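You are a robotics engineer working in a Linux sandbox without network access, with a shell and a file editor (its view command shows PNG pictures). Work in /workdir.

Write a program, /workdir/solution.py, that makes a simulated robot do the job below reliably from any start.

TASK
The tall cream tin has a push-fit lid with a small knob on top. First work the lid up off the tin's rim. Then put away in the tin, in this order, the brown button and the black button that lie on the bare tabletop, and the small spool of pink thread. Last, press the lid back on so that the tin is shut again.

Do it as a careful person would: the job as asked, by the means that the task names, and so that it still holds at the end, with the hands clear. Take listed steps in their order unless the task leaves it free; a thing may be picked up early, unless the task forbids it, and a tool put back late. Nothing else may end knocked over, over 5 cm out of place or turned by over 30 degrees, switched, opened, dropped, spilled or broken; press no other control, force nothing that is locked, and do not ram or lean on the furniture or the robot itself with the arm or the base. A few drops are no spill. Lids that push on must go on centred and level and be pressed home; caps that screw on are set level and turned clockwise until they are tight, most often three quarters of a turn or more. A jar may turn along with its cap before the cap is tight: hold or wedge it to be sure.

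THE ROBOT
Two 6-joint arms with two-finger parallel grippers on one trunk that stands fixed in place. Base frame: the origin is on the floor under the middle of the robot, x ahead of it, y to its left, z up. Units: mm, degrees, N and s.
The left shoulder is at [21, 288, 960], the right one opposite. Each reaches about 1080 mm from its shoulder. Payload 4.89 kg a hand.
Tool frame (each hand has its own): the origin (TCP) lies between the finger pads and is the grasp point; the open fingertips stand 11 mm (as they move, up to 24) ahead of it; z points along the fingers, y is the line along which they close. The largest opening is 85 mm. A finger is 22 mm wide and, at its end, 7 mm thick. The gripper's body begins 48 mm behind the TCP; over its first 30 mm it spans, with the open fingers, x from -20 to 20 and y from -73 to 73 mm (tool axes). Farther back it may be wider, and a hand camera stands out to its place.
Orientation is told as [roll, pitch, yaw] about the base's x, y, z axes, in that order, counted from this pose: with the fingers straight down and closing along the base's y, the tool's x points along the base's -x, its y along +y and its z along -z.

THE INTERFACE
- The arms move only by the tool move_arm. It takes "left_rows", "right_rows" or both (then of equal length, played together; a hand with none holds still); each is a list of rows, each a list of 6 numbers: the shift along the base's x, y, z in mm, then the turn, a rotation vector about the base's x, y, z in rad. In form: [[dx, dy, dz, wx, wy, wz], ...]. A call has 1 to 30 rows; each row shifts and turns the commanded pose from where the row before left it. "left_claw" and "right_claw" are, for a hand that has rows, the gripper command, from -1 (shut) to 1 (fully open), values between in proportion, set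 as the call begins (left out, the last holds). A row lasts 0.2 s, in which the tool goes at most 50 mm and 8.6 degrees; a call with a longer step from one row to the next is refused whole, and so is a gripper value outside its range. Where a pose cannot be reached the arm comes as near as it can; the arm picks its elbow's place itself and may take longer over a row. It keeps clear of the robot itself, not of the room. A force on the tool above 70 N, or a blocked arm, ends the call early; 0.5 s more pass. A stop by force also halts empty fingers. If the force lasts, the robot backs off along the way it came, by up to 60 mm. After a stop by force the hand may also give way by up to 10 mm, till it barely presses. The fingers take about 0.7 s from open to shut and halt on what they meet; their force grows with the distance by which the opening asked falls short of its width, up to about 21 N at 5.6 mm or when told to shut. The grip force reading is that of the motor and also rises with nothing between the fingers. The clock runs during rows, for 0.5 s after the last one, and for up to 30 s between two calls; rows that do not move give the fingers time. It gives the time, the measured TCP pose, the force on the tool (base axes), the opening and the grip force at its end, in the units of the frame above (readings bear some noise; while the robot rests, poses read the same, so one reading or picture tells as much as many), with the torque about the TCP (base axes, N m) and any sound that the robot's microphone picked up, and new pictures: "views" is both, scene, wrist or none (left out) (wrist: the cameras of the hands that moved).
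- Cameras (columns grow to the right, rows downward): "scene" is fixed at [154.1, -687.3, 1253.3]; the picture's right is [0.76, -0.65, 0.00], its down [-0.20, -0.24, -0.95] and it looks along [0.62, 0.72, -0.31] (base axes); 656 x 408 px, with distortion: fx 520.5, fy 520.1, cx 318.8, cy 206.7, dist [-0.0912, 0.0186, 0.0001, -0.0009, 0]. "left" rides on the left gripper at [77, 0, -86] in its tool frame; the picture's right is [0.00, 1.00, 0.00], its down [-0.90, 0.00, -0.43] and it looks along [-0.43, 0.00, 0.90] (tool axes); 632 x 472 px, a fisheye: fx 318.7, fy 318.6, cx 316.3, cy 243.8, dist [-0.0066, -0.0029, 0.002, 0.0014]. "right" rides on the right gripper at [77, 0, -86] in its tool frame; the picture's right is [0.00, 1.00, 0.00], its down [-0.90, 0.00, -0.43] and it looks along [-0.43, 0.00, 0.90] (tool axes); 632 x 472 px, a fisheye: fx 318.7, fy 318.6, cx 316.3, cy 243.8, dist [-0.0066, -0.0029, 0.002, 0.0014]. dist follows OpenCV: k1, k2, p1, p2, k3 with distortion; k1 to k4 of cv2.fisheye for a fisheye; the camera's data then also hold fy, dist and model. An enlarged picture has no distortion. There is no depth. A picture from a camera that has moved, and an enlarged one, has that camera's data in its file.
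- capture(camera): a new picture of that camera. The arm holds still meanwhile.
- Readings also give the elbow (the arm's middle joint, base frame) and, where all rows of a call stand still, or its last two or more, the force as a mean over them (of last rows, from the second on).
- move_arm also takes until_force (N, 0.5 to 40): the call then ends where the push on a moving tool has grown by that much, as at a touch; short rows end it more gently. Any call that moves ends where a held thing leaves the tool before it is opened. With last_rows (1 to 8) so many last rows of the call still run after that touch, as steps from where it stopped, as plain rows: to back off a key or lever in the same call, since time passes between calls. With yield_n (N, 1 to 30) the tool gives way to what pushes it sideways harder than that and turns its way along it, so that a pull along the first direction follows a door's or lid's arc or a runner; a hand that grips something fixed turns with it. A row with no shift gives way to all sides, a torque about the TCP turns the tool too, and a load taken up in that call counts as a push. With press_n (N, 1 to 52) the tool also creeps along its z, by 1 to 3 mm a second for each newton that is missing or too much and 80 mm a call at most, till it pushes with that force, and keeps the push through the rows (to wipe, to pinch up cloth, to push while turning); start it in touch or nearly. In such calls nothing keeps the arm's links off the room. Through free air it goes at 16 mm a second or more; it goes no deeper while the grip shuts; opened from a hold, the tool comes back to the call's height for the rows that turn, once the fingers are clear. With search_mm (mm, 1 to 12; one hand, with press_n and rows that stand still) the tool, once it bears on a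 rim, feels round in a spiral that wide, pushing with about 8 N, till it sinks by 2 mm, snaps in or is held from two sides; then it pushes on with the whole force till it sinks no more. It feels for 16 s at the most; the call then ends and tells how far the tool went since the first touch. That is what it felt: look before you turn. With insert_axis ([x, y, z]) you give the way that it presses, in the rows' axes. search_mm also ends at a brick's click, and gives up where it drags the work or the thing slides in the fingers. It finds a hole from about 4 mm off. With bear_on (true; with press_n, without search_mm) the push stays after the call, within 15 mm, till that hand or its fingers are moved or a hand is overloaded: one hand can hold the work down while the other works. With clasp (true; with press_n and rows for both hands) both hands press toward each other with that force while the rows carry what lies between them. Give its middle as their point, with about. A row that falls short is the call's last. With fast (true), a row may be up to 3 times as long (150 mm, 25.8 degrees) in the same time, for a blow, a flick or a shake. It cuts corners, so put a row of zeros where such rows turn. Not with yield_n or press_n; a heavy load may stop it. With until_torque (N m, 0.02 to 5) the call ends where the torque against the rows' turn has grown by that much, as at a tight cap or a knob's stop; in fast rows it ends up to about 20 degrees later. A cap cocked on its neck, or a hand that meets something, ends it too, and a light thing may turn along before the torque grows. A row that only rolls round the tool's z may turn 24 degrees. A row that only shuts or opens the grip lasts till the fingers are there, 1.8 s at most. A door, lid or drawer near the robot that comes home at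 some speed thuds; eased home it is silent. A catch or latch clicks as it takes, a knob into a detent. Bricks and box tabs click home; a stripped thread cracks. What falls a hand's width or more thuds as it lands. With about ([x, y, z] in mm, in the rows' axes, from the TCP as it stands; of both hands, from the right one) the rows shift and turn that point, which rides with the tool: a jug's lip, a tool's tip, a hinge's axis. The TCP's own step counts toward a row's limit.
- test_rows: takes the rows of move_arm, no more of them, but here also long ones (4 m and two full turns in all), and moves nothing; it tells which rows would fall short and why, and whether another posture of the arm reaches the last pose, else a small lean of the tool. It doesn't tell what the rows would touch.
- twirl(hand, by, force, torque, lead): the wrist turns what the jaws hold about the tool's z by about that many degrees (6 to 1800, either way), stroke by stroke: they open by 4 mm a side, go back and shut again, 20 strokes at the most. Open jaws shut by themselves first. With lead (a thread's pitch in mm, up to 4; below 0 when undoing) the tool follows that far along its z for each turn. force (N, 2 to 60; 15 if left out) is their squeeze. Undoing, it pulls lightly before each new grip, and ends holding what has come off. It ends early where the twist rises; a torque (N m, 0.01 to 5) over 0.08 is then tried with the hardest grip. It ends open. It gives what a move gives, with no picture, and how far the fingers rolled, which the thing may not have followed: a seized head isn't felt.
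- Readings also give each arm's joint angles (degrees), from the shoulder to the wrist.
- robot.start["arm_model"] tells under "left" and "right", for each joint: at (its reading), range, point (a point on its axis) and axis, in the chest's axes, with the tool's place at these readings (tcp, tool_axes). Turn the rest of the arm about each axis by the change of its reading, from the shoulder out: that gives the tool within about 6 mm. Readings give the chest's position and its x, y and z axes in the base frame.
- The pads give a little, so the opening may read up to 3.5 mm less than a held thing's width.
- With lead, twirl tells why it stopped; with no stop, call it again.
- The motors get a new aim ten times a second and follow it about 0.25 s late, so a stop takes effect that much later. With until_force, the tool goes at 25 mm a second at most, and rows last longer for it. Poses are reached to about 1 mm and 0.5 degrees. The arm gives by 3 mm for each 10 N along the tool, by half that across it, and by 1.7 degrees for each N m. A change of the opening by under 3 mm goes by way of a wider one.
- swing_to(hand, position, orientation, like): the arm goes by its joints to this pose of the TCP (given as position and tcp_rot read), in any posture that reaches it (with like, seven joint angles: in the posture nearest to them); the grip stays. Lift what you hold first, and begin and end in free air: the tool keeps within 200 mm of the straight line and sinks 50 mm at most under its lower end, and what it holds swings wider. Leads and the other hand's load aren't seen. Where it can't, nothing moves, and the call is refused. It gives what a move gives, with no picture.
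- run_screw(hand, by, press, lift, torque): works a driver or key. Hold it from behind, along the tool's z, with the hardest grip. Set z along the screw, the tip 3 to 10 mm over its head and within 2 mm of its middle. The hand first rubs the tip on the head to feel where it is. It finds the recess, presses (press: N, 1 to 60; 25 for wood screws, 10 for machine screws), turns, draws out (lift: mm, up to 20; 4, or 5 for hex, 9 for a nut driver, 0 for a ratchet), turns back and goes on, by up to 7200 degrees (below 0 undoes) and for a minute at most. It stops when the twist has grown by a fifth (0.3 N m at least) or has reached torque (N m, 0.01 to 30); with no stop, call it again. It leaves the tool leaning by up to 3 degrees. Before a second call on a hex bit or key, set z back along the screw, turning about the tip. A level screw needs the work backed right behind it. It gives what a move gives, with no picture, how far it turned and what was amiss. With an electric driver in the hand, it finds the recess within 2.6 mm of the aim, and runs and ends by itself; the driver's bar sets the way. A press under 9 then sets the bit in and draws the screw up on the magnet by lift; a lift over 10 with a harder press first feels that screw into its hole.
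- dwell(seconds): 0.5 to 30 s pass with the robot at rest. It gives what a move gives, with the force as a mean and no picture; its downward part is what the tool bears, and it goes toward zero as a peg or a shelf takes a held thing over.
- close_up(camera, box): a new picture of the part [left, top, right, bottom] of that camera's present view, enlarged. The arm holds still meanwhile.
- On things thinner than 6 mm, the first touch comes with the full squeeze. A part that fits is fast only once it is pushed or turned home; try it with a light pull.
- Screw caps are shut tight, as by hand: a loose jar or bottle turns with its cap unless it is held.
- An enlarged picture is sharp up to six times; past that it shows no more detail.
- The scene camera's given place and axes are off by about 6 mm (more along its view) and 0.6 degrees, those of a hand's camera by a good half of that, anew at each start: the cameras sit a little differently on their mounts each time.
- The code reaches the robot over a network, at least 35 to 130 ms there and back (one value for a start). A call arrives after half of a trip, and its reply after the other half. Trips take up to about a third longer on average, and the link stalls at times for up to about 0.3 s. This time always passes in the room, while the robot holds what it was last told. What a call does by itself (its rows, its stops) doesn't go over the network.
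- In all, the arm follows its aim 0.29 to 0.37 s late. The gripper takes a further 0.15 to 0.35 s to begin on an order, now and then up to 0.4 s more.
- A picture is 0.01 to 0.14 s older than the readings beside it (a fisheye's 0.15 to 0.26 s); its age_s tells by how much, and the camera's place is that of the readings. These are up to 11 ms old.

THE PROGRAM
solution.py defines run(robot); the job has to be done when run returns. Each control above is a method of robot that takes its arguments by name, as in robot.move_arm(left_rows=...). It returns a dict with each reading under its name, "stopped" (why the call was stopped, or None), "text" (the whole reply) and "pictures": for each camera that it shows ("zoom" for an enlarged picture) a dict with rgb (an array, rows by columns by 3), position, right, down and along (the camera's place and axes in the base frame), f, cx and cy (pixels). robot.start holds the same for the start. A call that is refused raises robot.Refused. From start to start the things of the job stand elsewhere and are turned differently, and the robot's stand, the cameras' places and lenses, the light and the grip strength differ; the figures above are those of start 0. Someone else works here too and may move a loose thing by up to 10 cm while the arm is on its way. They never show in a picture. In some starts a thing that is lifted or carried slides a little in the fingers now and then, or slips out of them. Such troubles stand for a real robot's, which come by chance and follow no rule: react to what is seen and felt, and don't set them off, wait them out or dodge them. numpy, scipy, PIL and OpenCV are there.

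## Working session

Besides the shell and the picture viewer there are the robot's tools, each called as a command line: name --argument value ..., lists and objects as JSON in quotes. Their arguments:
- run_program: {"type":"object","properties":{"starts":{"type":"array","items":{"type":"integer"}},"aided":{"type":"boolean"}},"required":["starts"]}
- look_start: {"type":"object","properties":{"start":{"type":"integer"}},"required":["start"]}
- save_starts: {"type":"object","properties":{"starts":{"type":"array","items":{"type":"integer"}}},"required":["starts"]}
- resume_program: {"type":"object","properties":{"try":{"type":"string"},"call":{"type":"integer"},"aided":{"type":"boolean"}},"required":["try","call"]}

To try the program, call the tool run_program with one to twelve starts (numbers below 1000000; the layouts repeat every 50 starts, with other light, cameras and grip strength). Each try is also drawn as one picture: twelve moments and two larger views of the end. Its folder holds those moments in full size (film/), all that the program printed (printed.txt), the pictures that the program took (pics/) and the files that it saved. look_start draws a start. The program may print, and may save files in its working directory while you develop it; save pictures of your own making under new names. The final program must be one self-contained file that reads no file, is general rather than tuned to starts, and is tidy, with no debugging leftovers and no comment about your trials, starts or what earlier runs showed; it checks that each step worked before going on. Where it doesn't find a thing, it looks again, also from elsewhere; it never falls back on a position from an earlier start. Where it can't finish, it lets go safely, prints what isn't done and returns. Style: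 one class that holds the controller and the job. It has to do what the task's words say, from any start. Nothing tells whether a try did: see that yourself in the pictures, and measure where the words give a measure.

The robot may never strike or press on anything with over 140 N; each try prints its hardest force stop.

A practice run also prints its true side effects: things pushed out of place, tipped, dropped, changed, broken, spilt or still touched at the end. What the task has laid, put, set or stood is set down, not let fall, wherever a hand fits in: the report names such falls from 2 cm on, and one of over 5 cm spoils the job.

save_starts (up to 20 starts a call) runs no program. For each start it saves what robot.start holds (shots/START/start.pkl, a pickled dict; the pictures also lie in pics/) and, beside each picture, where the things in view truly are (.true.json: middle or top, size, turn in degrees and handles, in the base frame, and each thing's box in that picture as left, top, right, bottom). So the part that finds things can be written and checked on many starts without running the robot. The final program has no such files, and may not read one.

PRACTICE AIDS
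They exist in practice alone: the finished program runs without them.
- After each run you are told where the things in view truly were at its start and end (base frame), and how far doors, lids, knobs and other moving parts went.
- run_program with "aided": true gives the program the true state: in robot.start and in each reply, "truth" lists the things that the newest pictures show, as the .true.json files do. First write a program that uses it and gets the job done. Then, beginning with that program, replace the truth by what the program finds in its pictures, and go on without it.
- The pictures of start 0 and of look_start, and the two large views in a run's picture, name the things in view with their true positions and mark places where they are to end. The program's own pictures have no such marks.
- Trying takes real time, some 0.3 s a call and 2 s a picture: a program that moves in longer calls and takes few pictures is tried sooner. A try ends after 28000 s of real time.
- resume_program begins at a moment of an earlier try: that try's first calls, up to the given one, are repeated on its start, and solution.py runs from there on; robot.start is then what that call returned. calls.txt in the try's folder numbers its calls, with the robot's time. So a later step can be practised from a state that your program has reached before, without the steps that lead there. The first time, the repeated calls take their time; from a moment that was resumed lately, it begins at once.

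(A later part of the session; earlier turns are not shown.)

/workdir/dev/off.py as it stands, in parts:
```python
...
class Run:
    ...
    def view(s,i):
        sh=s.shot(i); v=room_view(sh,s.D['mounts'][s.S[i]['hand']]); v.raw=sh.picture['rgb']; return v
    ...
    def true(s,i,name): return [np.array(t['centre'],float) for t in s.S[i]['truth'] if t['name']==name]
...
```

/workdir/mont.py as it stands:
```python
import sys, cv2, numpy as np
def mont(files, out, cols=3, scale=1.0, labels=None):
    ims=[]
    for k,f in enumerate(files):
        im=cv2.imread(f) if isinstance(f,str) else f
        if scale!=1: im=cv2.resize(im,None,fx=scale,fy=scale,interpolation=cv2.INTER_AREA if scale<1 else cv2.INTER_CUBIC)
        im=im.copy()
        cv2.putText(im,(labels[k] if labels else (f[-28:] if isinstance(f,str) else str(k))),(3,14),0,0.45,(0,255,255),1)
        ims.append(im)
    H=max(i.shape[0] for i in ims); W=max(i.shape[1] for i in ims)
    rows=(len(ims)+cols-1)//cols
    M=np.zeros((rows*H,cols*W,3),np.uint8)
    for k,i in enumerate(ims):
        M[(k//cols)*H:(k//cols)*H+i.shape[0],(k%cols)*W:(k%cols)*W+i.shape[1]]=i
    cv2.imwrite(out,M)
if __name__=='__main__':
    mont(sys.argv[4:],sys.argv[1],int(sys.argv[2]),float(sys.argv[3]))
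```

```bash
cd /workdir; cat runs/013_start0/trace.txt | cut -c1-220 | head -330; ls runs/013_start0; du -sh runs
```

```text
  0    0.0  survey 
 26   30.6     spot #7x8 lid [ 737.8 -300.5  881.     0.    -0. ] err [-1.2  0.5] tz 903.0 tilt 0
 26   30.6     spot #7x8 spool MISS [[863.0, 277.0, 781.0]]
 26   30.6     spot #7x8 black button [1116.1 -108.1  760.    -0.    -0. ] err [ 248.1 -240.1] tz 762.0 tilt 0 BIGERR
 26   30.6     spot #7x8 brown button MISS [[700.0, 200.0, 762.0], [868.0, 132.0, 762.0]]
 26   30.6  open_tin 
 26   30.6   pick_up ['lid', ['right']]
 26   30.6    plan_grasp -> {'name': 'lid', 'hand': 'right', 'pose': '[ 737.8 -300.5  933.4   10.     0.     0. ]', 'tilt': 0.0, 'width': 21, 'cost': 4.2}
 29   40.4      spot #8x1 lid [ 738.3 -301.1  881.    -0.    -0. ] err [-0.7 -0.1] tz 903.0 tilt 0
 32   42.6      spot #9x1 lid [ 738.2 -301.3  881.     0.    -0. ] err [-0.8 -0.3] tz 903.0 tilt 0
 32   42.6    close_on [{'name': 'lid', 'hand': 'right', 'pose': '[ 737.8 -300.5  933.4   10.     0.     0. ]', 'tilt': 0.0, 'width': 21, 'cost': 4.2}]
 33   44.0       . r [ -0.4  -0.5 -19. ] [ 737.9 -301.3  959.4   10.2    0.     0. ] w 48.4 F [0.7, -0.5, 0.1] T [-0.01, -0.01, 0.02]  
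 34   46.2       . r [  0.3   0.  -26. ] [ 738.6 -301.2  933.2   10.2    0.1    0. ] w 48.4 F [0.1, 0.0, -0.5] T [0.01, 0.05, 0.03]  
 35   48.4       . r [0. 0. 0.] [ 738.6 -301.   933.3    9.8    0.1    0. ] w 20.7 F [-0.12, 0.0, 0.05] T [0.02, -0.01, -0.01]  pop
 36   50.2     . r [0. 0. 8.] [ 738.2 -300.9  942.3    9.8    0.1    0. ] w 20.7 F [-0.2, 1.6, -1.0] T [-0.01, -0.01, 0.0]  
 37   51.8     . r [0. 0. 0.] [ 738.2 -300.9  942.2    9.8    0.1    0. ] w 20.7 F [-0.11, 0.01, -0.67] T [0.0, 0.01, 0.0]  
 38   53.4     . r [ 0.  0. 18.] [ 739.  -300.5  959.     9.8    0.     0. ] w 20.7 F [0.2, -0.7, -1.2] T [-0.01, 0.0, 0.01]  
 38   53.4   set_down 
 38   53.4    plan_set_down -> ['[ 698. -472.  760.]', '[ 698.  -472.   812.4   -4.7    0.    -0. ]']
 39   54.8      . r [ 0.  0. 20.] [ 738.9 -300.7  979.4    9.8    0.1    0. ] w 20.7 F [-0.1, -0.7, -0.9] T [0.02, 0.02, 0.0]  
 40   56.8      . r [ -40.9 -171.3   -0.4] [ 697.6 -472.6  979.    -4.3    0.     0.2] w 20.7 F [0.2, 0.1, -0.8] T [0.0, -0.03, 0.0]  
 41   59.2      . r [   0.4    0.6 -152.6] [ 698.9 -471.7  826.2   -4.7    0.1    0.1] w 20.7 F [0.2, 0.9, -1.0] T [0.01, 0.01, -0.03]  
 42   61.0      . r [ -0.9  -0.3 -19.8] [ 697.6 -471.8  812.4   -4.8    0.1   -0. ] w 20.7 F [0.5, 1.0, 0.1] T [-0.03, 0.01, 0.02] stopped in row 5 (right hand): the force 
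 43   63.2      . r [0. 0. 0.] [ 697.7 -471.7  812.7   -4.7   -0.1   -0.2] w 48.4 F [-0.11, -0.13, 0.15] T [-0.03, 0.0, 0.04]  
 43   63.2  put_away ['brown button']
 43   63.2   pick_up ['brown button', ['left', 'right']]
 43   63.2    plan_grasp -> {'name': 'brown button', 'hand': 'right', 'pose': '[700.  200.  784.2  84.1   0.    0. ]', 'tilt': 0.0, 'width': 22, 'cost': 16.5}
 47   70.5      spot #10x1 spool [864.2 276.5 781.5   0.    0. ] err [ 1.2 -0.5] tz 781.0 tilt 0
 47   70.5      spot #10x1 brown button MISS [[700.0, 200.0, 762.0], [868.0, 132.0, 762.0]]
 47   70.5      spot #10x1 black button [867.8 130.  760.   -0.    0. ] err [-0.2 -2. ] tz 762.0 tilt 0
 50   73.8      spot #11x1 spool MISS [[863.0, 277.0, 781.0]]
 50   73.8      spot #11x1 brown button MISS [[700.0, 200.0, 762.0], [868.0, 132.0, 762.0]]
 50   73.8      spot #11x1 black button [868.7 131.2 760.   -0.   -0. ] err [ 0.7 -0.8] tz 762.0 tilt 0
 50   73.8    close_on [{'name': 'brown button', 'hand': 'right', 'pose': '[700.  200.  784.2  84.1   0.    0. ]', 'tilt': 0.0, 'width': 22, 'cost': 16.5}]
 51   75.4       . r [ -0.3  -0.6 -35.2] [698.  199.9 792.3  84.4  -0.2   0. ] w 40.5 F [0.7, 0.4, 0.2] T [-0.01, -0.03, -0.03]  
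 52   76.4       . r [ 2.   0.1 -0.1] [700.9 199.9 792.1  83.9  -0.3   0. ] w 40.5 F [0.6, 0.0, 0.5] T [0.02, 0.01, -0.02]  
 53   78.0       . r [ -0.9   0.1 -13.9] [700.9 199.7 782.3  84.   -0.   -0.1] w 40.5 F [0.2, 0.2, 0.8] T [-0.01, -0.03, 0.03] stopped in row 4 (right hand): the force 
 54   79.0       . r [0.  0.  1.9] [701.  199.9 784.5  84.   -0.1  -0.1] w 40.5 F [-0.5, -0.9, 0.2] T [-0.01, -0.02, 0.02]  
 55   81.4       . r [0. 0. 0.] [700.9 200.  784.3  84.   -0.1  -0.1] w 21.3 F [0.01, 0.03, -0.01] T [0.0, 0.01, -0.01]  
 55   81.4   lower_into_tin 
 55   81.4    plan_release -> [ 738.2 -301.3  874.6    9.9    0.     0. ]
 56   84.0      . r [  0.    0.  162.7] [701.  199.8 946.8  84.    2.1   1.9] w 21.3 F [-0.5, 0.3, 0.6] T [-0.02, 0.0, 0.02]  
 57   88.2      . r [  37.2 -501.1    0.2] [ 737.  -300.5  948.1   10.4    0.1   -0.3] w 21.3 F [-0.1, -0.5, 0.1] T [0.04, -0.04, -0.01]  
 58   89.2      . r [0. 0. 0.] [ 737.  -300.5  947.6   10.4    0.1   -0.3] w 21.3 F [-0.01, 0.02, -0.08] T [0.01, 0.0, -0.02]  
 59   89.2      spot #12x1 tin [ 738.4 -300.6  760.     0.    -0. ] err [-0.6  0.4] tz 827.0 tilt 0
 59   89.2    plan_release -> [ 738.4 -300.6  874.6   10.     0.     0. ]
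 60   90.6      . r [  1.4  -0.1 -22.6] [ 738.8 -301.7  924.4    9.9    0.4    0.2] w 21.3 F [-0.5, 0.2, -1.0] T [0.05, 0.0, 0.0]  
 61   94.0      . r [ -0.4   1.1 -49.8] [ 739.2 -300.7  875.1    9.9   -0.2    0.1] w 21.3 F [0.0, -0.6, 0.5] T [0.02, 0.01, 0.02]  
 62   96.0      . r [0. 0. 0.] [ 739.2 -300.7  875.2    9.9   -0.2    0.1] w 30.7 F [0.09, -0.03, -0.25] T [-0.03, 0.02, -0.02]  thud
 63   98.2      . r [0. 0. 0.] [ 739.2 -300.7  875.2    9.9   -0.2    0.1] w 0.0 F [0.0, -0.14, 0.05] T [0.0, -0.01, -0.02]  
 63   98.2  put_away ['black button']
 63   98.2   pick_up ['black button', ['left', 'right']]
 63   98.2    plan_grasp -> {'name': 'black button', 'hand': 'left', 'pose': '[868.7 131.2 784.2 -19.7   0.   -0. ]', 'tilt': 0.0, 'width': 22, 'cost': 16.4}
 68  107.0      spot #13x1 spool [863.5 277.8 781.5   0.    0. ] err [0.5 0.8] tz 781.0 tilt 0
 68  107.0      spot #13x1 black button [867.5 131.7 760.   -0.    0. ] err [-0.5 -0.3] tz 762.0 tilt 0
 71  110.4      spot #14x1 spool [863.8 278.8 781.5   0.    0. ] err [0.8 1.8] tz 781.0 tilt 0
 71  110.4      spot #14x1 black button [867.7 132.  760.   -0.   -0. ] err [-0.3  0. ] tz 762.0 tilt 0
 71  110.4    close_on [{'name': 'black button', 'hand': 'left', 'pose': '[868.7 131.2 784.2 -19.7   0.   -0. ]', 'tilt': 0.0, 'width': 22, 'cost': 16.4}]
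 72  112.2       . l [ -2.    1.6 -38. ] [866.7 131.7 790.9 -19.2   0.1   0.3] w 39.5 F [-0.2, 0.9, -0.8] T [0.0, -0.01, 0.04]  
 73  113.8       . l [  1.    0.3 -12.7] [866.9 131.9 782.5 -19.8  -0.1  -0.1] w 39.5 F [-0.2, -0.9, 1.1] T [0.02, 0.01, 0.01] stopped in row 4 (left hand): the force  
 74  114.8       . l [0.  0.  1.9] [867.6 131.4 784.4 -19.8  -0.2  -0. ] w 39.5 F [0.7, -0.3, 0.4] T [0.03, -0.02, -0.02]  
 75  116.8       . l [0. 0. 0.] [867.6 131.5 784.7 -19.8   0.2  -0.4] w 22.0 F [0.11, 0.02, 0.39] T [0.0, 0.0, -0.05]  
 75  116.8   set_down 
 75  116.8    plan_set_down -> ['[806.  56. 760.]', '[806.   56.  784.2 -26.    0.   -0. ]']
 76  118.2      . l [ 0.  0. 20.] [866.7 131.8 804.1 -19.8   0.2  -0.4] w 22.0 F [0.0, -0.1, -0.1] T [0.03, -0.02, -0.03]  
 77  119.8      . l [-60.7 -75.8   0.6] [807.7  54.8 805.8 -25.6  -0.1   0.6] w 6.7 F [-0.6, 0.0, -0.4] T [0.02, 0.01, 0.0]  
 78  120.8      . l [-1.7  1.2 -7.6] [806.4  55.5 802.9 -26.   -0.1   0. ] w 0.0 F [0.0, 1.2, 0.6] T [0.03, 0.01, 0.01] stopped in row 1 (left hand): the held t 
 78  120.8   set_down -> False
 78  120.8   search ['black button', '[806.4  55.5 802.9 -26.   -0.1   0. ]']
 85  131.1      spot #16x2 tin MISS [[739.0, -301.0, 827.0]]
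 85  131.1      spot #16x2 black button [813.   62.2 760.   -0.    0. ] err [ 0.  -0.8] tz 762.0 tilt 0
 85  131.1   pick_up ['black button', ['left', 'right']]
 85  131.1    plan_grasp -> {'name': 'black button', 'hand': 'right', 'pose': '[813.   62.2 784.2  32.6   0.    0. ]', 'tilt': 0.0, 'width': 22, 'cost': 4.4}
 89  140.2      spot #17x1 spool [862.8 276.8 781.5   0.    0. ] err [-0.2 -0.2] tz 781.0 tilt 0
 89  140.2      spot #17x1 black button [812.2  61.2 760.    0.    0. ] err [-0.8 -1.8] tz 762.0 tilt 0
 92  143.6      spot #18x1 spool MISS [[863.0, 277.0, 781.0]]
 92  143.6      spot #18x1 black button [812.7  62.3 760.    0.   -0. ] err [-0.3 -0.7] tz 762.0 tilt 0
 92  143.6    close_on [{'name': 'black button', 'hand': 'right', 'pose': '[813.   62.2 784.2  32.6   0.    0. ]', 'tilt': 0.0, 'width': 22, 'cost': 4.4}]
 93  145.2       . r [ -1.9   0.4 -36.3] [812.3  63.7 793.8  32.7   0.2   0.1] w 40.2 F [0.3, 0.5, 0.0] T [-0.01, 0.01, -0.03]  
 94  146.2       . r [ 0.4 -1.4 -1.6] [813.3  62.1 791.5  32.7  -0.1  -0.2] w 40.2 F [-0.4, 0.2, 0.2] T [-0.01, -0.01, 0.04]  
 95  147.8       . r [ -0.6   0.2 -13.3] [813.1  61.8 782.6  32.7  -0.1  -0.2] w 40.2 F [-0.1, -0.5, 0.8] T [0.03, 0.01, 0.01] stopped in row 4 (right hand): the force 
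 96  148.8       . r [0.  0.  1.9] [813.2  61.9 784.5  32.7  -0.1  -0.2] w 40.2 F [-1.3, 0.1, 0.5] T [0.0, -0.01, -0.01]  
 97  150.9       . r [0. 0. 0.] [813.1  61.9 784.6  32.7  -0.2  -0.2] w 21.7 F [-0.02, -0.08, 0.21] T [0.03, 0.0, 0.03]  
 97  150.9   lower_into_tin 
 97  150.9    plan_release -> [ 739.  -301.   874.8    9.9    0.     0. ]
 98  153.6      . r [  0.    0.  162.4] [814.   61.  930.   32.7   2.1   1.5] w 0.0 F [0.4, 0.2, -0.2] T [-0.02, 0.0, 0.02] stopped in row 9 (right hand): the held  thud
 98  153.6   lower_into_tin -> False
 98  153.6   search ['black button', '[814.   61.  930.   32.7   2.1   1.5]']
106  168.4      spot #20x2 tin MISS [[739.0, -301.0, 827.0]]
106  168.4      spot #20x2 black button [836.9  25.  760.   -0.   -0. ] err [-0.1 -1. ] tz 762.0 tilt 0
106  168.4   pick_up ['black button', ['left', 'right']]
106  168.4    plan_grasp -> {'name': 'black button', 'hand': 'right', 'pose': '[836.9  25.  784.2  29.8   0.    0. ]', 'tilt': 0.0, 'width': 22, 'cost': 4.4}
110  177.6      spot #21x1 black button [835.7  24.5 760.    0.    0. ] err [-1.3 -1.5] tz 762.0 tilt 0
113  180.7      spot #22x1 black button [836.8  25.3 760.    0.   -0. ] err [-0.2 -0.7] tz 762.0 tilt 0
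113  180.7    close_on [{'name': 'black button', 'hand': 'right', 'pose': '[836.9  25.  784.2  29.8   0.    0. ]', 'tilt': 0.0, 'width': 22, 'cost': 4.4}]
114  182.3       . r [  2.1  -0.6 -40.4] [837.   25.  791.6  29.7   0.1   0.2] w 39.7 F [1.0, -0.1, 0.2] T [0.05, -0.01, 0.0]  
115  183.9       . r [ -0.2   0.3 -13.4] [837.5  25.1 782.4  30.   -0.1  -0. ] w 39.7 F [-0.4, 0.4, 1.0] T [-0.04, 0.01, 0.01] stopped in row 4 (right hand): the force 
116  184.9       . r [0.  0.  1.9] [837.5  24.9 784.3  30.   -0.1  -0. ] w 39.7 F [0.2, 0.2, 0.9] T [0.02, -0.03, 0.01]  
117  186.9       . r [0. 0. 0.] [837.5  24.9 784.7  30.   -0.1  -0. ] w 21.5 F [-0.07, -0.14, 0.53] T [0.0, -0.03, 0.01]  
117  186.9   lower_into_tin 
117  186.9    plan_release -> [ 739.  -301.   874.7    9.9    0.     0. ]
118  189.5      . r [  0.    0.  162.3] [834.9  25.5 945.9  30.    2.8   1.7] w 21.5 F [-0.2, 0.4, 0.6] T [-0.01, 0.01, -0.01]  
119  192.7      . r [ -95.9 -326.5    1.1] [ 740.6 -300.2  947.5   10.1    0.1    0.1] w 21.5 F [-0.5, -0.4, -0.6] T [-0.03, 0.04, 0.01]  
120  193.7      . r [0. 0. 0.] [ 740.6 -300.   947.2   10.1   -0.     0.1] w 21.5 F [-0.15, 0.17, -0.26] T [-0.01, 0.0, 0.01]  
121  193.7      spot #23x1 tin [ 738.3 -300.6  760.    -0.    -0. ] err [-0.7  0.4] tz 827.0 tilt 0
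121  193.7    plan_release -> [ 738.3 -300.6  874.7   10.     0.     0. ]
122  195.1      . r [ -2.3  -0.6 -22.2] [ 738.  -301.6  925.6   10.1    0.1    0.1] w 21.5 F [0.0, -0.8, 0.4] T [0.03, 0.01, -0.03]  
123  198.5      . r [  0.3   1.  -50.9] [ 738.5 -301.2  875.4    9.6   -0.     0.1] w 21.5 F [-0.2, -0.1, -0.1] T [-0.01, 0.01, 0.01]  
124  200.5      . r [0. 0. 0.] [ 738.5 -301.2  875.4    9.6   -0.     0.1] w 30.5 F [0.12, 0.02, 0.09] T [-0.03, -0.02, 0.02]  thud
125  202.7      . r [0. 0. 0.] [ 738.5 -301.2  875.4    9.6   -0.     0.1] w 0.0 F [-0.11, -0.02, 0.09] T [-0.02, 0.03, -0.01]  
125  202.7  put_away ['spool']
125  202.7   pick_up ['spool', ['left', 'right']]
125  202.7    plan_grasp -> {'name': 'spool', 'hand': 'left', 'pose': '[863.  277.  805.4 -10.1   0.   -0. ]', 'tilt': 0.0, 'width': 28, 'cost': 17.6}
130  210.9      spot #24x1 spool [862.2 275.3 781.5   0.    0. ] err [-0.8 -1.7] tz 781.0 tilt 0
133  214.3      spot #25x1 spool [863.4 276.6 781.5   0.   -0. ] err [ 0.4 -0.4] tz 781.0 tilt 0
133  214.3    close_on [{'name': 'spool', 'hand': 'left', 'pose': '[863.  277.  805.4 -10.1   0.   -0. ]', 'tilt': 0.0, 'width': 28, 'cost': 17.6}]
134  215.8       . l [  1.2   0.7 -16.1] [863.9 276.3 831.6 -10.   -0.   -0.1] w 48.5 F [1.1, 0.2, -0.1] T [-0.03, 0.01, 0.04]  
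135  218.0       . l [ -0.5   0.3 -26.2] [862.6 275.7 806.5 -10.   -0.   -0.1] w 48.5 F [-0.5, 0.5, -0.1] T [0.0, 0.02, 0.02]  
136  220.2       . l [0. 0. 0.] [862.6 275.7 806.4 -10.   -0.   -0.1] w 27.5 F [-0.09, -0.13, 0.15] T [-0.01, -0.01, 0.02]  
136  220.2   set_down 
136  220.2    plan_set_down -> ['[794.  68. 760.]', '[794.   68.  805.4 -25.6   0.   -0. ]']
137  221.5      . l [ 0.  0. 20.] [863.6 274.9 826.4 -10.   -0.   -0.1] w 27.5 F [-0.5, 0.5, 0.1] T [0.03, -0.02, 0.0]  
138  223.9      . l [ -69.6 -206.9    0. ] [795.1  69.  825.5 -25.6  -0.2  -0. ] w 27.5 F [1.4, 0.0, 0.4] T [0.0, 0.02, -0.02]  
139  224.9      . l [-1.1 -1.  -6.1] [793.8  67.6 819.9 -25.7   0.4   0. ] w 27.5 F [0.2, -0.7, 0.8] T [0.01, 0.0, 0.01]  
140  226.0      . l [  0.2   0.4 -20.5] [793.6  68.  818.9 -25.6   0.3  -0. ] w 27.5 F [-0.3, 0.1, 0.9] T [-0.05, -0.05, 0.01] stopped in row 2 (left hand): the force  
141  228.2      . l [0. 0. 0.] [793.6  67.9 819.  -25.7   0.3  -0. ] w 48.3 F [0.11, 0.02, 0.05] T [0.02, -0.05, 0.02]  
141  228.2   pick_up ['spool', ['right']]
141  228.2    plan_grasp -> {'name': 'spool', 'hand': 'right', 'pose': '[794.   68.  805.4  33.6   0.    0. ]', 'tilt': 0.0, 'width': 28, 'cost': 5.6}
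146  238.9      spot #26x1 spool [798.3  64.7 781.5   0.   -0. ] err [-0.7 -0.3] tz 781.0 tilt 0
149  242.0      spot #27x1 spool [799.7  65.1 781.5   0.   -0. ] err [0.7 0.1] tz 781.0 tilt 0
149  242.0    close_on [{'name': 'spool', 'hand': 'right', 'pose': '[794.   68.  805.4  33.6   0.    0. ]', 'tilt': 0.0, 'width': 28, 'cost': 5.6}]
150  243.6       . r [  4.9  -3.8 -19.5] [799.3  64.6 832.1  33.8  -0.2   0.2] w 48.1 F [0.3, 0.9, 0.6] T [-0.01, 0.0, -0.01]  
151  245.8       . r [  0.4   0.5 -26.7] [800.9  64.6 804.4  33.3   0.2  -0.1] w 48.1 F [0.6, 0.0, 0.1] T [-0.01, 0.03, 0.01]  
152  248.0       . r [0. 0. 0.] [800.9  64.6 804.5  33.3   0.2  -0.1] w 27.7 F [0.09, -0.16, 0.12] T [-0.02, -0.01, -0.03]  
152  248.0   lower_into_tin 
152  248.0    plan_release -> [ 738.3 -300.6  877.2   10.     0.     0. ]
153  250.4      . r [  0.    0.  154.5] [803.1  65.  957.8  33.3   1.7   0.9] w 27.7 F [0.0, 0.1, -0.4] T [0.01, 0.01, 0.02]  
154  253.6      . r [ -64.8 -365.6    1.2] [ 746.6 -241.9  960.9   13.9    0.2    0.3] w 0.3 F [-0.1, 1.1, 1.4] T [-0.09, 0.03, -0.03] stopped in row 13 (right hand): the held thud
154  253.6   lower_into_tin -> False
154  253.6   search ['spool', '[ 746.6 -241.9  960.9   13.9    0.2    0.3]']
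161  262.9      spot #29x2 tin [ 738.6 -301.3  760.     0.    -0. ] err [-0.4 -0.3] tz 827.0 tilt 0
161  262.9      spot #29x2 spool [705.  -76.1 774.  -46.5  77. ] err [-2.   0.9] tz 774.0 tilt 90
161  262.9   pick_up ['spool', ['left', 'right']]
161  262.9    plan_grasp -> {'name': 'spool', 'hand': 'right', 'pose': '[705.  -76.1 786.5 -58.9   0.   -0. ]', 'tilt': 0.0, 'width': 27, 'cost': 24.8}
164  269.0      spot #30x1 tin MISS [[739.0, -301.0, 827.0]]
164  269.0      spot #30x1 spool [705.6 -75.8 774.  -47.5  76.5] err [-1.4  1.2] tz 774.0 tilt 90
167  272.3      spot #31x1 tin MISS [[739.0, -301.0, 827.0]]
167  272.3      spot #31x1 spool [705.9 -77.1 774.  -48.1  76.1] err [-1.1 -0.1] tz 774.0 tilt 90
167  272.3    close_on [{'name': 'spool', 'hand': 'right', 'pose': '[705.  -76.1 786.5 -58.9   0.   -0. ]', 'tilt': 0.0, 'width': 27, 'cost': 24.8}]
168  274.0       . r [  0.2  -2.2 -19.7] [705.9 -78.  812.4 -58.9  -0.1  -0.1] w 48.0 F [0.8, -0.2, 0.1] T [0.0, -0.03, -0.01]  
169  276.2       . r [  0.    0.9 -25.9] [705.6 -76.4 786.2 -58.9   0.1   0.2] w 48.0 F [0.1, 0.6, -0.1] T [0.03, 0.01, -0.03]  
170  278.4       . r [0. 0. 0.] [705.7 -76.5 786.7 -58.9   0.2   0.4] w 16.6 F [0.01, 0.13, 0.26] T [0.02, 0.02, -0.05]  
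170  278.4   lower_into_tin 
170  278.4    plan_release -> [ 739.  -301.   866.7    9.9    0.     0. ]
171  281.0      . r [  0.    0.  172.3] [706.  -77.4 958.3 -58.9   0.2   0.4] w 16.6 F [-0.1, -0.7, 0.5] T [0.01, 0.01, -0.01]  
172  283.6      . r [  33.  -223.6    0.7] [ 738.2 -299.8  959.4    9.7   -0.1   -0.2] w 16.6 F [-0.1, -0.9, -0.8] T [0.02, -0.02, 0.03]  
173  284.6      . r [0. 0. 0.] [ 738.2 -299.9  959.2   10.2   -0.1   -0.2] w 16.6 F [-0.01, -0.29, -0.02] T [-0.01, 0.01, 0.02]  
174  284.6      spot #32x1 tin [ 738.1 -300.6  760.    -0.    -0. ] err [-0.9  0.4] tz 827.0 tilt 0
174  284.6    plan_release -> [ 738.1 -300.6  866.7   10.     0.     0. ]
175  285.8      . r [ -0.1  -0.7 -12.2] [ 738.6 -301.3  947.8    9.7    0.3    0.1] w 16.6 F [0.1, -0.4, -0.2] T [0.01, -0.01, 0.0]  
176  290.8      . r [ -0.5   0.7 -81.1] [ 738.5 -300.6  864.2   10.1    0.    -0.1] w 16.6 F [1.0, -0.2, -0.2] T [0.0, 0.02, -0.03]  
177  292.8      . r [0. 0. 0.] [ 738.5 -300.6  864.1   10.1    0.    -0.1] w 25.2 F [0.05, -0.2, -0.03] T [0.02, -0.01, -0.01]  
178  294.9      . r [0. 0. 0.] [ 738.5 -300.6  864.1   10.1    0.    -0.1] w 0.0 F [0.15, 0.03, -0.08] T [-0.02, -0.01, 0.01]  
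178  294.9  shut_tin 
178  294.9   pick_up ['lid', ['right']]
178  294.9    plan_grasp -> {'name': 'lid', 'hand': 'right', 'pose': '[ 698.  -472.   812.4   -4.7    0.    -0. ]', 'tilt': 0.0, 'width': 21, 'cost': 4.2}
182  299.4      spot #33x1 tin [ 738.1 -298.9  760.     0.     0. ] err [-0.9  1.1] tz 827.0 tilt 0
182  299.4      spot #33x1 lid [ 697.1 -471.4  760.     0.    -0. ] err [-0.9  0.6] tz 782.0 tilt 0
185  302.4      spot #34x1 tin MISS [[739.0, -300.0, 827.0]]
185  302.4      spot #34x1 lid [ 697.4 -471.9  760.     0.    -0. ] err [-0.6  0.1] tz 782.0 tilt 0
185  302.4    close_on [{'name': 'lid', 'hand': 'right', 'pose': '[ 698.  -472.   812.4   -4.7    0.    -0. ]', 'tilt': 0.0, 'width': 21, 'cost': 4.2}]
186  303.8       . r [ -0.2   0.8 -17.6] [ 698.  -472.5  840.    -4.6    0.     0.2] w 48.2 F [-0.4, -0.4, -0.2] T [0.01, 0.02, 0.0]  
187  306.0       . r [ -0.6   0.6 -27.6] [ 696.9 -471.9  812.1   -5.1   -0.4   -0.2] w 48.2 F [0.8, 0.2, -0.5] T [0.0, 0.02, -0.03]  
188  308.2       . r [0. 0. 0.] [ 696.9 -471.9  812.1   -5.1   -0.4   -0.1] w 20.6 F [0.14, 0.16, 0.0] T [0.01, 0.01, -0.01]  
188  308.2   seat_lid 
189  310.6      . r [  0.    0.  153.3] [ 698.2 -471.9  967.    -5.1   -0.4   -0.2] w 20.6 F [0.0, -0.8, -0.9] T [0.01, 0.0, 0.01]  
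190  312.2      . r [40.8 86.9 -1.6] [ 738.5 -384.9  964.6   10.2    0.4    0.1] w 20.6 F [0.2, 0.3, -0.5] T [-0.02, -0.03, 0.01]  
191  313.2      . r [0. 0. 0.] [ 738.5 -385.1  964.7   10.2    0.5    0.1] w 20.6 F [-0.13, 0.28, -0.56] T [0.0, 0.02, 0.01]  
      lid fit [ 0.9  2.7  0.8 -3.5  3.8] 0.9 at [ 739.5 -382.3  913.2] [([740.0, -384.0, 934.0], 3)]
192  313.2      spot #35x1 tin [ 738.1 -299.5  760.    -0.    -0. ] err [-0.9  0.5] tz 827.0 tilt 0
192  313.2   seat_lid -> False
192  313.2   set_down 
192  313.2    plan_set_down -> ['[ 770. -472.  760.]', '[ 770.  -472.   812.4   -4.2    0.    -0. ]']
193  314.7      . r [ 0.  0. 20.] [ 738.5 -384.8  984.4   10.2    0.5    0.1] w 20.6 F [-0.1, 0.0, -1.3] T [0.0, 0.01, 0.01]  
194  316.3      . r [ 31.5 -87.2   0.3] [ 769.1 -472.   985.3   -4.2   -0.2    0.2] w 20.6 F [-0.1, -0.8, -1.3] T [-0.01, 0.0, 0.0]  
195  318.7      . r [   0.9    0.  -158.9] [ 770.8 -472.1  826.7   -4.2    0.1   -0.1] w 20.6 F [-0.4, 0.0, -0.8] T [0.01, 0.02, 0.01]  
196  320.4      . r [ -0.8   0.1 -20.3] [ 770.5 -473.   815.3   -4.2    0.1   -0. ] w 20.6 F [0.4, 0.1, 0.0] T [0.0, -0.01, 0.0] stopped in row 5 (right hand): the force 
197  322.4      . r [0. 0. 0.] [ 770.5 -473.1  815.4   -4.2    0.1   -0. ] w 48.5 F [-0.16, 0.15, -0.03] T [0.01, -0.04, 0.02]  
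197  322.4   pick_up ['lid', ['right']]
197  322.4    plan_grasp -> {'name': 'lid', 'hand': 'right', 'pose': '[ 770.  -472.   812.4   -4.2    0.    -0. ]', 'tilt': 0.0, 'width': 21, 'cost': 4.2}
201  326.4      spot #36x1 tin [ 737.7 -298.2  760.    -0.     0. ] err [-1.3  1.8] tz 827.0 tilt 0
201  326.4      spot #36x1 lid [ 770.6 -472.3  760.     0.    -0. ] err [-1.4  0.7] tz 782.0 tilt 0
204  329.3      spot #37x1 tin MISS [[739.0, -300.0, 827.0]]
204  329.3      spot #37x1 lid [ 771.4 -473.   760.     0.    -0. ] err [-0.6 -0. ] tz 782.0 tilt 0
204  329.3    close_on [{'name': 'lid', 'hand': 'right', 'pose': '[ 770.  -472.   812.4   -4.2    0.    -0. ]', 'tilt': 0.0, 'width': 21, 'cost': 4.2}]
205  330.8       . r [  0.9  -0.7 -18.8] [ 771.5 -473.   839.2   -4.2   -0.3    0. ] w 48.5 F [0.2, -0.3, 0.0] T [-0.03, 0.02, -0.02]  
206  333.0       . r [ -0.1  -0.  -26.8] [ 771.2 -473.9  812.5   -4.2    0.3    0.1] w 48.5 F [1.2, -1.1, 0.6] T [-0.02, 0.0, -0.01]  
207  335.1       . r [0. 0. 0.] [ 771.2 -473.9  812.6   -4.2    0.4    0.2] w 20.7 F [0.04, 0.08, 0.36] T [0.04, -0.01, -0.02]  
207  335.1   seat_lid 
208  337.6      . r [  0.    0.  152.8] [ 770.6 -474.5  964.9   -4.2    0.3    0.2] w 21.1 F [-0.2, -0.8, 0.2] T [0.06, 0.01, 0.02]  
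209  339.1      . r [-31.6  89.5   0.5] [ 738.9 -384.3  965.6   10.    -0.1   -0. ] w 21.1 F [0.1, -0.1, -1.5] T [0.0, -0.03, 0.02]  
210  340.1      . r [0. 0. 0.] [ 739.  -384.3  965.4   10.2   -0.1   -0.2] w 21.1 F [0.33, 0.2, -0.82] T [-0.04, -0.01, 0.0]  
      lid fit [ 0.6 -0.2  0.3 -8.6  3.3] 0.6 at [ 739.6 -384.6  913.4] [([739.0, -385.0, 929.0], 3)]
211  340.1      spot #38x1 tin [ 738.  -299.2  760.    -0.    -0. ] err [-1.   0.8] tz 827.0 tilt 0
211  340.1   seat_lid -> False
211  340.1   set_down 
211  340.1    plan_set_down -> ['[ 710. -472.  760.]', '[ 710.  -472.   812.4   -4.6    0.    -0. ]']
212  341.6      . r [ 0.  0. 20.] [ 737.9 -383.4  984.9   10.2   -0.1   -0.2] w 21.1 F [-0.2, 0.6, -0.1] T [-0.03, -0.02, 0.05]  
213  343.2      . r [-27.9 -88.6   0.5] [ 711.1 -471.8  987.1   -4.5    0.1   -0. ] w 21.1 F [-0.1, -0.2, -0.5] T [0.0, -0.01, -0.02]  
214  345.8      . r [  -1.1   -0.2 -160.7] [ 709.3 -473.2  825.2   -4.5    0.1   -0. ] w 21.1 F [0.6, -0.4, -0.8] T [-0.01, 0.0, 0.05]  
215  347.1      . r [  0.7   1.2 -18.8] [ 709.5 -473.1  820.3   -4.6    0.1    0.1] w 20.7 F [0.6, -0.8, -0.9] T [0.02, -0.01, 0.03] stopped in row 3 (right hand): the force 
216  349.3      . r [0. 0. 0.] [ 709.5 -473.3  820.5   -4.6    0.1    0.1] w 47.6 F [-0.17, -0.24, 0.08] T [-0.01, -0.01, 0.01]  
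216  349.3   pick_up ['lid', ['right']]
216  349.3    plan_grasp -> {'name': 'lid', 'hand': 'right', 'pose': '[ 710.  -472.   812.4   -4.6    0.    -0. ]', 'tilt': 0.0, 'width': 21, 'cost': 4.2}
220  353.3      spot #39x1 tin [ 737.9 -299.1  760.     0.     0. ] err [-1.1  0.9] tz 827.0 tilt 0
220  353.3      spot #39x1 lid [ 708.3 -472.9  760.     0.    -0. ] err [-1.7  0.1] tz 782.0 tilt 0
223  356.4      spot #40x1 tin MISS [[739.0, -300.0, 827.0]]
223  356.4      spot #40x1 lid [ 709.  -472.7  760.     0.    -0. ] err [-1.   0.3] tz 782.0 tilt 0
223  356.4    close_on [{'name': 'lid', 'hand': 'right', 'pose': '[ 710.  -472.   812.4   -4.6    0.    -0. ]', 'tilt': 0.0, 'width': 21, 'cost': 4.2}]
224  357.8       . r [  0.8  -1.3 -20.7] [ 710.1 -473.4  838.4   -4.6    0.1    0.1] w 47.6 F [-0.1, -0.3, 0.4] T [0.0, -0.02, 0.02]  
225  358.8       . r [-1.1  0.7 -0. ] [ 709.4 -472.5  838.5   -4.5    0.1    0.1] w 47.6 F [-0.4, -0.3, 0.5] T [-0.01, 0.02, 0.0]  
226  361.0       . r [ -0.4  -0.2 -26.1] [ 709.1 -472.4  811.9   -4.5   -0.2   -0.3] w 47.6 F [0.8, -0.3, 0.0] T [0.01, 0.04, 0.01]  
227  362.9       . r [0. 0. 0.] [ 709.1 -472.4  811.8   -4.5   -0.2   -0.3] w 20.8 F [-0.05, 0.22, 0.04] T [-0.05, 0.03, -0.01]  
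227  362.9   seat_lid 
228  365.3      . r [  0.    0.  153.6] [ 707.8 -473.   964.7   -4.5   -0.2   -0.3] w 20.8 F [0.8, 0.1, -0.5] T [0.04, 0.0, 0.01]  
229  366.9      . r [31.2 88.   0.7] [ 739.1 -384.1  966.     9.6   -0.2    0.5] w 20.8 F [0.6, 1.2, -1.1] T [0.02, 0.0, 0.02]  
230  367.9      . r [0. 0. 0.] [ 738.9 -384.4  965.9    9.6   -0.2    0.5] w 20.8 F [0.26, -0.08, -1.03] T [-0.02, -0.01, -0.03]  
      lid fit [ 0.5  1.   1.3 -2.   0.6] 0.94 at [ 739.4 -383.3  914.8] [([740.0, -384.0, 936.0], 1)]
231  367.9      spot #41x1 tin [ 738.1 -299.   760.    -0.    -0. ] err [-0.9  1. ] tz 827.0 tilt 0
232  369.9      . r [-1.5 84.8 -5.8] [ 737.6 -299.7  960.1   10.1   -0.2   -0.2] w 20.8 F [-0.1, 0.0, -0.8] T [-0.01, -0.01, -0.01]  
233  371.0      . r [ -0.2   0.1 -10. ] [ 737.2 -299.   949.5   10.1    0.1    0. ] w 20.8 F [-0.4, 1.1, -0.8] T [0.01, 0.0, 0.0]  
234  372.0      . r [ 0.2 -0.6  0.6] [ 738.  -299.8  950.4   10.1    0.3    0.2] w 20.8 F [-0.2, 0.1, -0.5] T [0.01, 0.01, 0.01]  
235  373.0      . r [-0.6  0.2 -0.3] [ 736.8 -299.7  950.3   10.1   -0.1   -0.2] w 20.8 F [0.5, 0.1, -0.4] T [-0.01, 0.0, 0.0]  
236  374.0      . r [ 0.6  0.1 -0.2] [ 738.  -299.4  949.8   10.1   -0.1   -0.2] w 20.8 F [0.8, -0.5, -0.9] T [-0.02, -0.02, 0.0]  
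237  375.0      . r [-0.6 -0.2  0.3] [ 737.1 -299.2  950.1    9.6    0.2    0.1] w 20.8 F [-0.1, 1.1, -0.5] T [0.01, -0.01, -0.01]  
238  376.0      . r [ 0.3 -0.4 -0. ] [ 737.9 -300.2  949.9   10.1   -0.1   -0.2] w 20.8 F [0.8, -0.4, -0.7] T [-0.01, 0.01, -0.02]  
239  377.6      . r [ -0.5   0.6 -13.8] [ 737.2 -299.8  936.1   10.1    0.2    0.1] w 20.8 F [0.4, -0.3, -0.9] T [0.0, -0.01, -0.01]  
240  379.1      . r [  0.   0. -14.] [ 737.5 -300.   933.3   10.1    0.2    0. ] w 20.8 F [0.2, -0.6, 1.8] T [-0.07, -0.08, 0.02] stopped in row 4 (right hand): the force snap
241  381.1      . r [0. 0. 0.] [ 737.5 -300.   933.3   10.1   -0.2    0.4] w 48.3 F [-0.22, -0.02, -0.16] T [-0.02, -0.02, -0.02]  
241  381.1   press_lid ['right']
242  382.5      . r [ 0.  0. 30.] [ 737.4 -299.8  961.9   10.1   -0.2    0.4] w 48.3 F [-0.9, -0.2, -0.7] T [0.03, 0.04, 0.0]  
243  383.5      . r [0. 0. 0.] [ 737.4 -299.8  961.8   10.1   -0.2    0.4] w 48.3 F [-0.33, -0.05, -0.19] T [-0.01, 0.0, 0.01]  
244  383.5      spot #42x1 lid [ 737.6 -299.6  881.     0.    -0. ] err [-0.4  0.4] tz 903.0 tilt 0
245  385.9      . r [0. 0. 0.] [ 737.4 -299.8  961.8   10.1   -0.2    0.4] w 0.2 F [0.08, -0.03, 0.02] T [0.02, 0.01, 0.02]  
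246  386.9      . r [0.2 0.2 1.1] [ 737.5 -299.7  963.9   10.1   -0.    -0.3] w 0.2 F [0.0, -0.1, 0.3] T [-0.01, -0.02, -0.03]  
247  389.1      . r [  0.1   0.1 -25. ] [ 737.8 -298.7  948.6   10.1    0.2    0. ] w 0.2 F [0.1, 0.2, 1.0] T [0.01, 0.02, 0.02] stopped in row 7 (right hand): the force 
Done: both buttons and the spool are in the tin, and its lid is pressed home.
calls.txt
film
film.png
log.pkl
pics
printed.txt
solution.py
trace.txt
391M	runs
```

```bash
cd /workdir; cat > dev/t12.py <<'E'
from off import *
r=Run(sys.argv[1]); I=[int(a) for a in sys.argv[2:]]
mont([np.ascontiguousarray(r.view(i).raw[...,::-1]) for i in I],'view/a.jpg',2 if len(I)<5 else 3,1 if len(I)<5 else .8,[str(i) for i in I])
E
python3 dev/t12.py 013_start0 0 1 2 3 10 11
```

```text
(no output)
```

View /workdir/view/a.jpg

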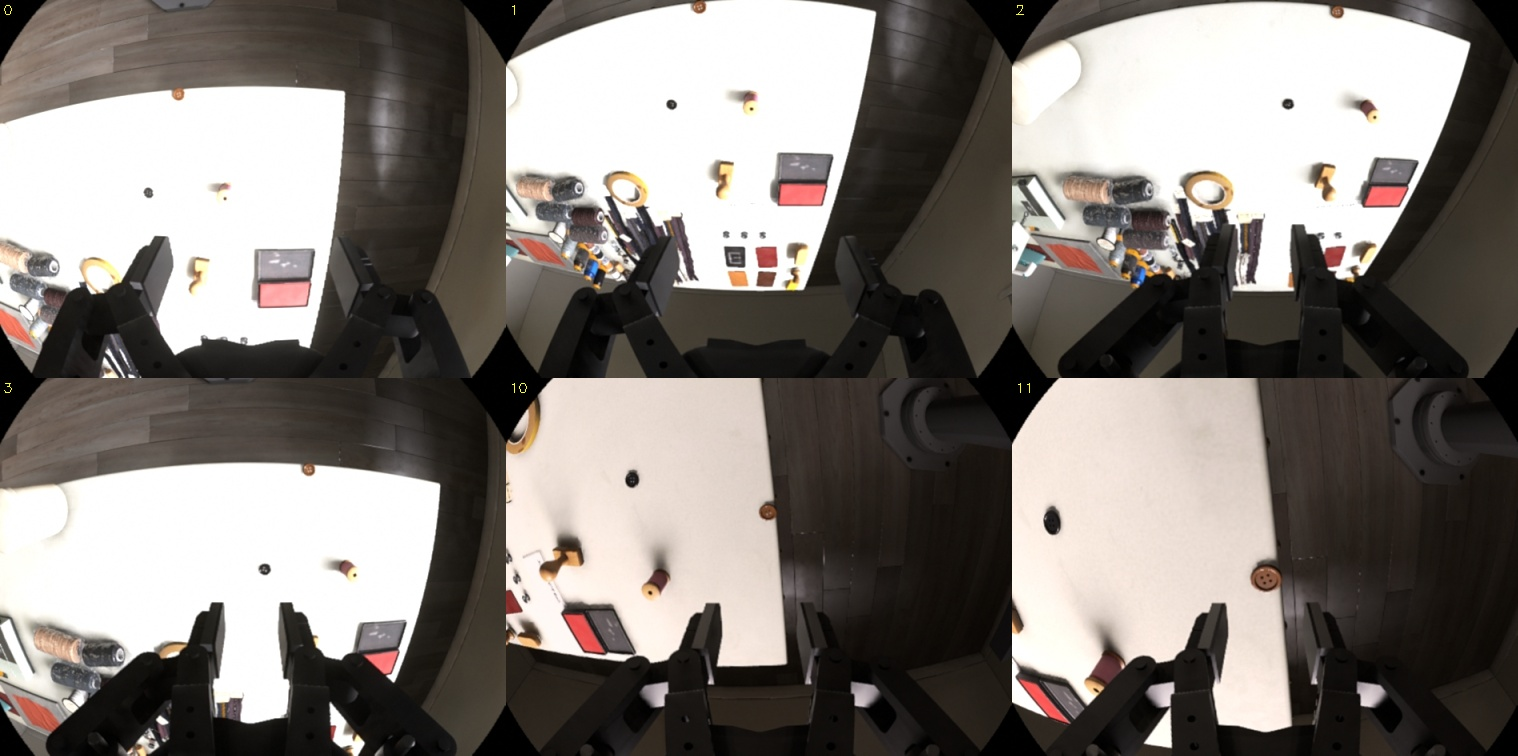

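```bash
cd /workdir; for r in runs/013_start*; do echo $r $(grep -c "the held" $r/trace.txt) $(stat -c %y $r/trace.txt | cut -c12-19) ; grep -n "pop\|lid fit" $r/trace.txt | cut -c1-150; done; ls -l --time-style=full-iso runs/012_start3/trace.txt runs/013_start0/solution.py; python3 - <<'E'
import json,glob,numpy as np
for s in range(30):
    T={}
    for f in glob.glob(f'shots/{s}/pics/*.true.json')+glob.glob(f'shots/{s}/*.true.json'):
        d=json.load(open(f)); d=d if isinstance(d,list) else d.get('things',d)
        for t in d: T[(t['name'],tuple(t.get('centre',t.get('top',[0]))))]=1
    print(s,' '.join(f"{n.split()[-1]}({c[0]:.0f},{c[1]:.0f})" for n,c in T if n in('button tin','button','thread spool')))
E
```

```text
runs/013_start0 3 16:43:25
14: 35   48.4       . r [0. 0. 0.] [ 738.6 -301.   933.3    9.8    0.1    0. ] w 20.7 F [-0.12, 0.0, 0.05] T [0.02, -0.01, -0.01]  pop
179:      lid fit [ 0.9  2.7  0.8 -3.5  3.8] 0.9 at [ 739.5 -382.3  913.2] [([740.0, -384.0, 934.0], 3)]
203:      lid fit [ 0.6 -0.2  0.3 -8.6  3.3] 0.6 at [ 739.6 -384.6  913.4] [([739.0, -385.0, 929.0], 3)]
228:      lid fit [ 0.5  1.   1.3 -2.   0.6] 0.94 at [ 739.4 -383.3  914.8] [([740.0, -384.0, 936.0], 1)]
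runs/013_start3 0 16:38:33
16: 38   54.5     . l [0. 0. 8.] [934.8  37.2 944.  -23.8  16.5  -7.3] w 20.4 F [0.2, -0.4, -1.1] T [-0.02, -0.03, -0.01]  pop
133:      lid fit [ 0.3  0.   0.2 -0.9 -0.1] 0.61 at [961.7 118.2 913.1] [([962.0, 118.0, 934.0], 0)]
runs/013_start7 0 16:37:34
17: 36   47.4     . r [0. 0. 8.] [ 747.6 -254.   940.6   13.6    0.3   -0. ] w 20.7 F [-0.8, -0.7, -0.2] T [-0.02, -0.01, 0.03]  pop
107:      lid fit [ 0.1  0.2  0.9 -2.6 -0.4] 0.92 at [ 752.8 -339.2  913.4] [([752.0, -339.0, 935.0], 0)]
runs/013_start8 0 16:38:38
15: 36   47.0     . r [0. 0. 8.] [ 751.3 -392.2  942.6    2.    -0.4   -0.1] w 20.8 F [0.1, 0.4, -1.1] T [0.0, 0.04, -0.01]  pop
125:      lid fit [-0.   0.3 -0.5 -2.1  0.3] 1.0 at [ 738.7 -475.   912.3] [([739.0, -475.0, 933.0], 0)]
-rw-r--r-- 1 agent agent 11811 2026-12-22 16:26:36.188896081 +0000 runs/012_start3/trace.txt
-rw-r--r-- 1 agent agent 50674 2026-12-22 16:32:04.662438529 +0000 runs/013_start0/solution.py
0 tin(739,-301) button(700,200) button(868,132) spool(863,277)
1 tin(911,-169) button(778,42) button(948,215) spool(912,63)
2 tin(774,-290) button(784,-165) button(866,-87) spool(834,32)
3 tin(941,35) button(766,-123) button(893,295) spool(872,339)
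4 tin(870,-31) button(685,140) button(652,146) spool(746,303)
5 tin(818,-24) button(771,156) button(714,-60) spool(831,268)
6 tin(980,-43) button(962,115) button(876,87) spool(789,297)
7 tin(748,-254) button(880,-130) button(697,9) spool(656,320)
8 tin(752,-392) button(854,-155) button(876,-4) spool(888,125)
9 tin(864,-188) button(805,106) button(783,25) spool(684,-1)
10 tin(881,-173) button(905,25) button(801,96) spool(843,319)
11 tin(850,-152) button(854,-49) button(812,70) spool(922,127)
12 tin(897,-79) button(860,166) button(927,343) spool(781,423)
13 tin(830,-80) button(716,-50) button(837,5) spool(714,104)
14 tin(942,-202) button(898,135) button(809,-73) spool(765,103)
15 tin(752,-124) button(859,-48) button(862,299) spool(859,34)
16 tin(920,-171) button(950,242) button(759,-23) spool(964,125)
17 tin(929,50) button(753,23) button(839,140) spool(939,198)
18 tin(830,-332) button(762,53) button(735,138) spool(790,6)
19 tin(770,-296) button(760,237) button(727,-125) spool(822,198)
20 tin(731,-220) button(888,-130) button(691,234) spool(856,142)
21 tin(906,-68) button(746,46) button(785,-27) spool(878,112)
22 tin(909,-177) button(738,71) button(703,298) spool(864,359)
23 tin(836,-129) button(673,20) button(668,-15) spool(866,266)
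24 tin(802,-319) button(792,46) button(872,-58) spool(785,107)
25 tin(765,-230) button(706,102) button(722,-50) spool(854,51)
26 tin(795,-242) button(735,146) button(662,142) spool(693,79)
27 tin(870,-219) button(658,70) button(701,-65) spool(794,74)
28 tin(821,-4) button(829,213) button(684,-106) spool(780,123)
29 tin(894,-322) button(937,-178) button(764,90) spool(794,260)
```

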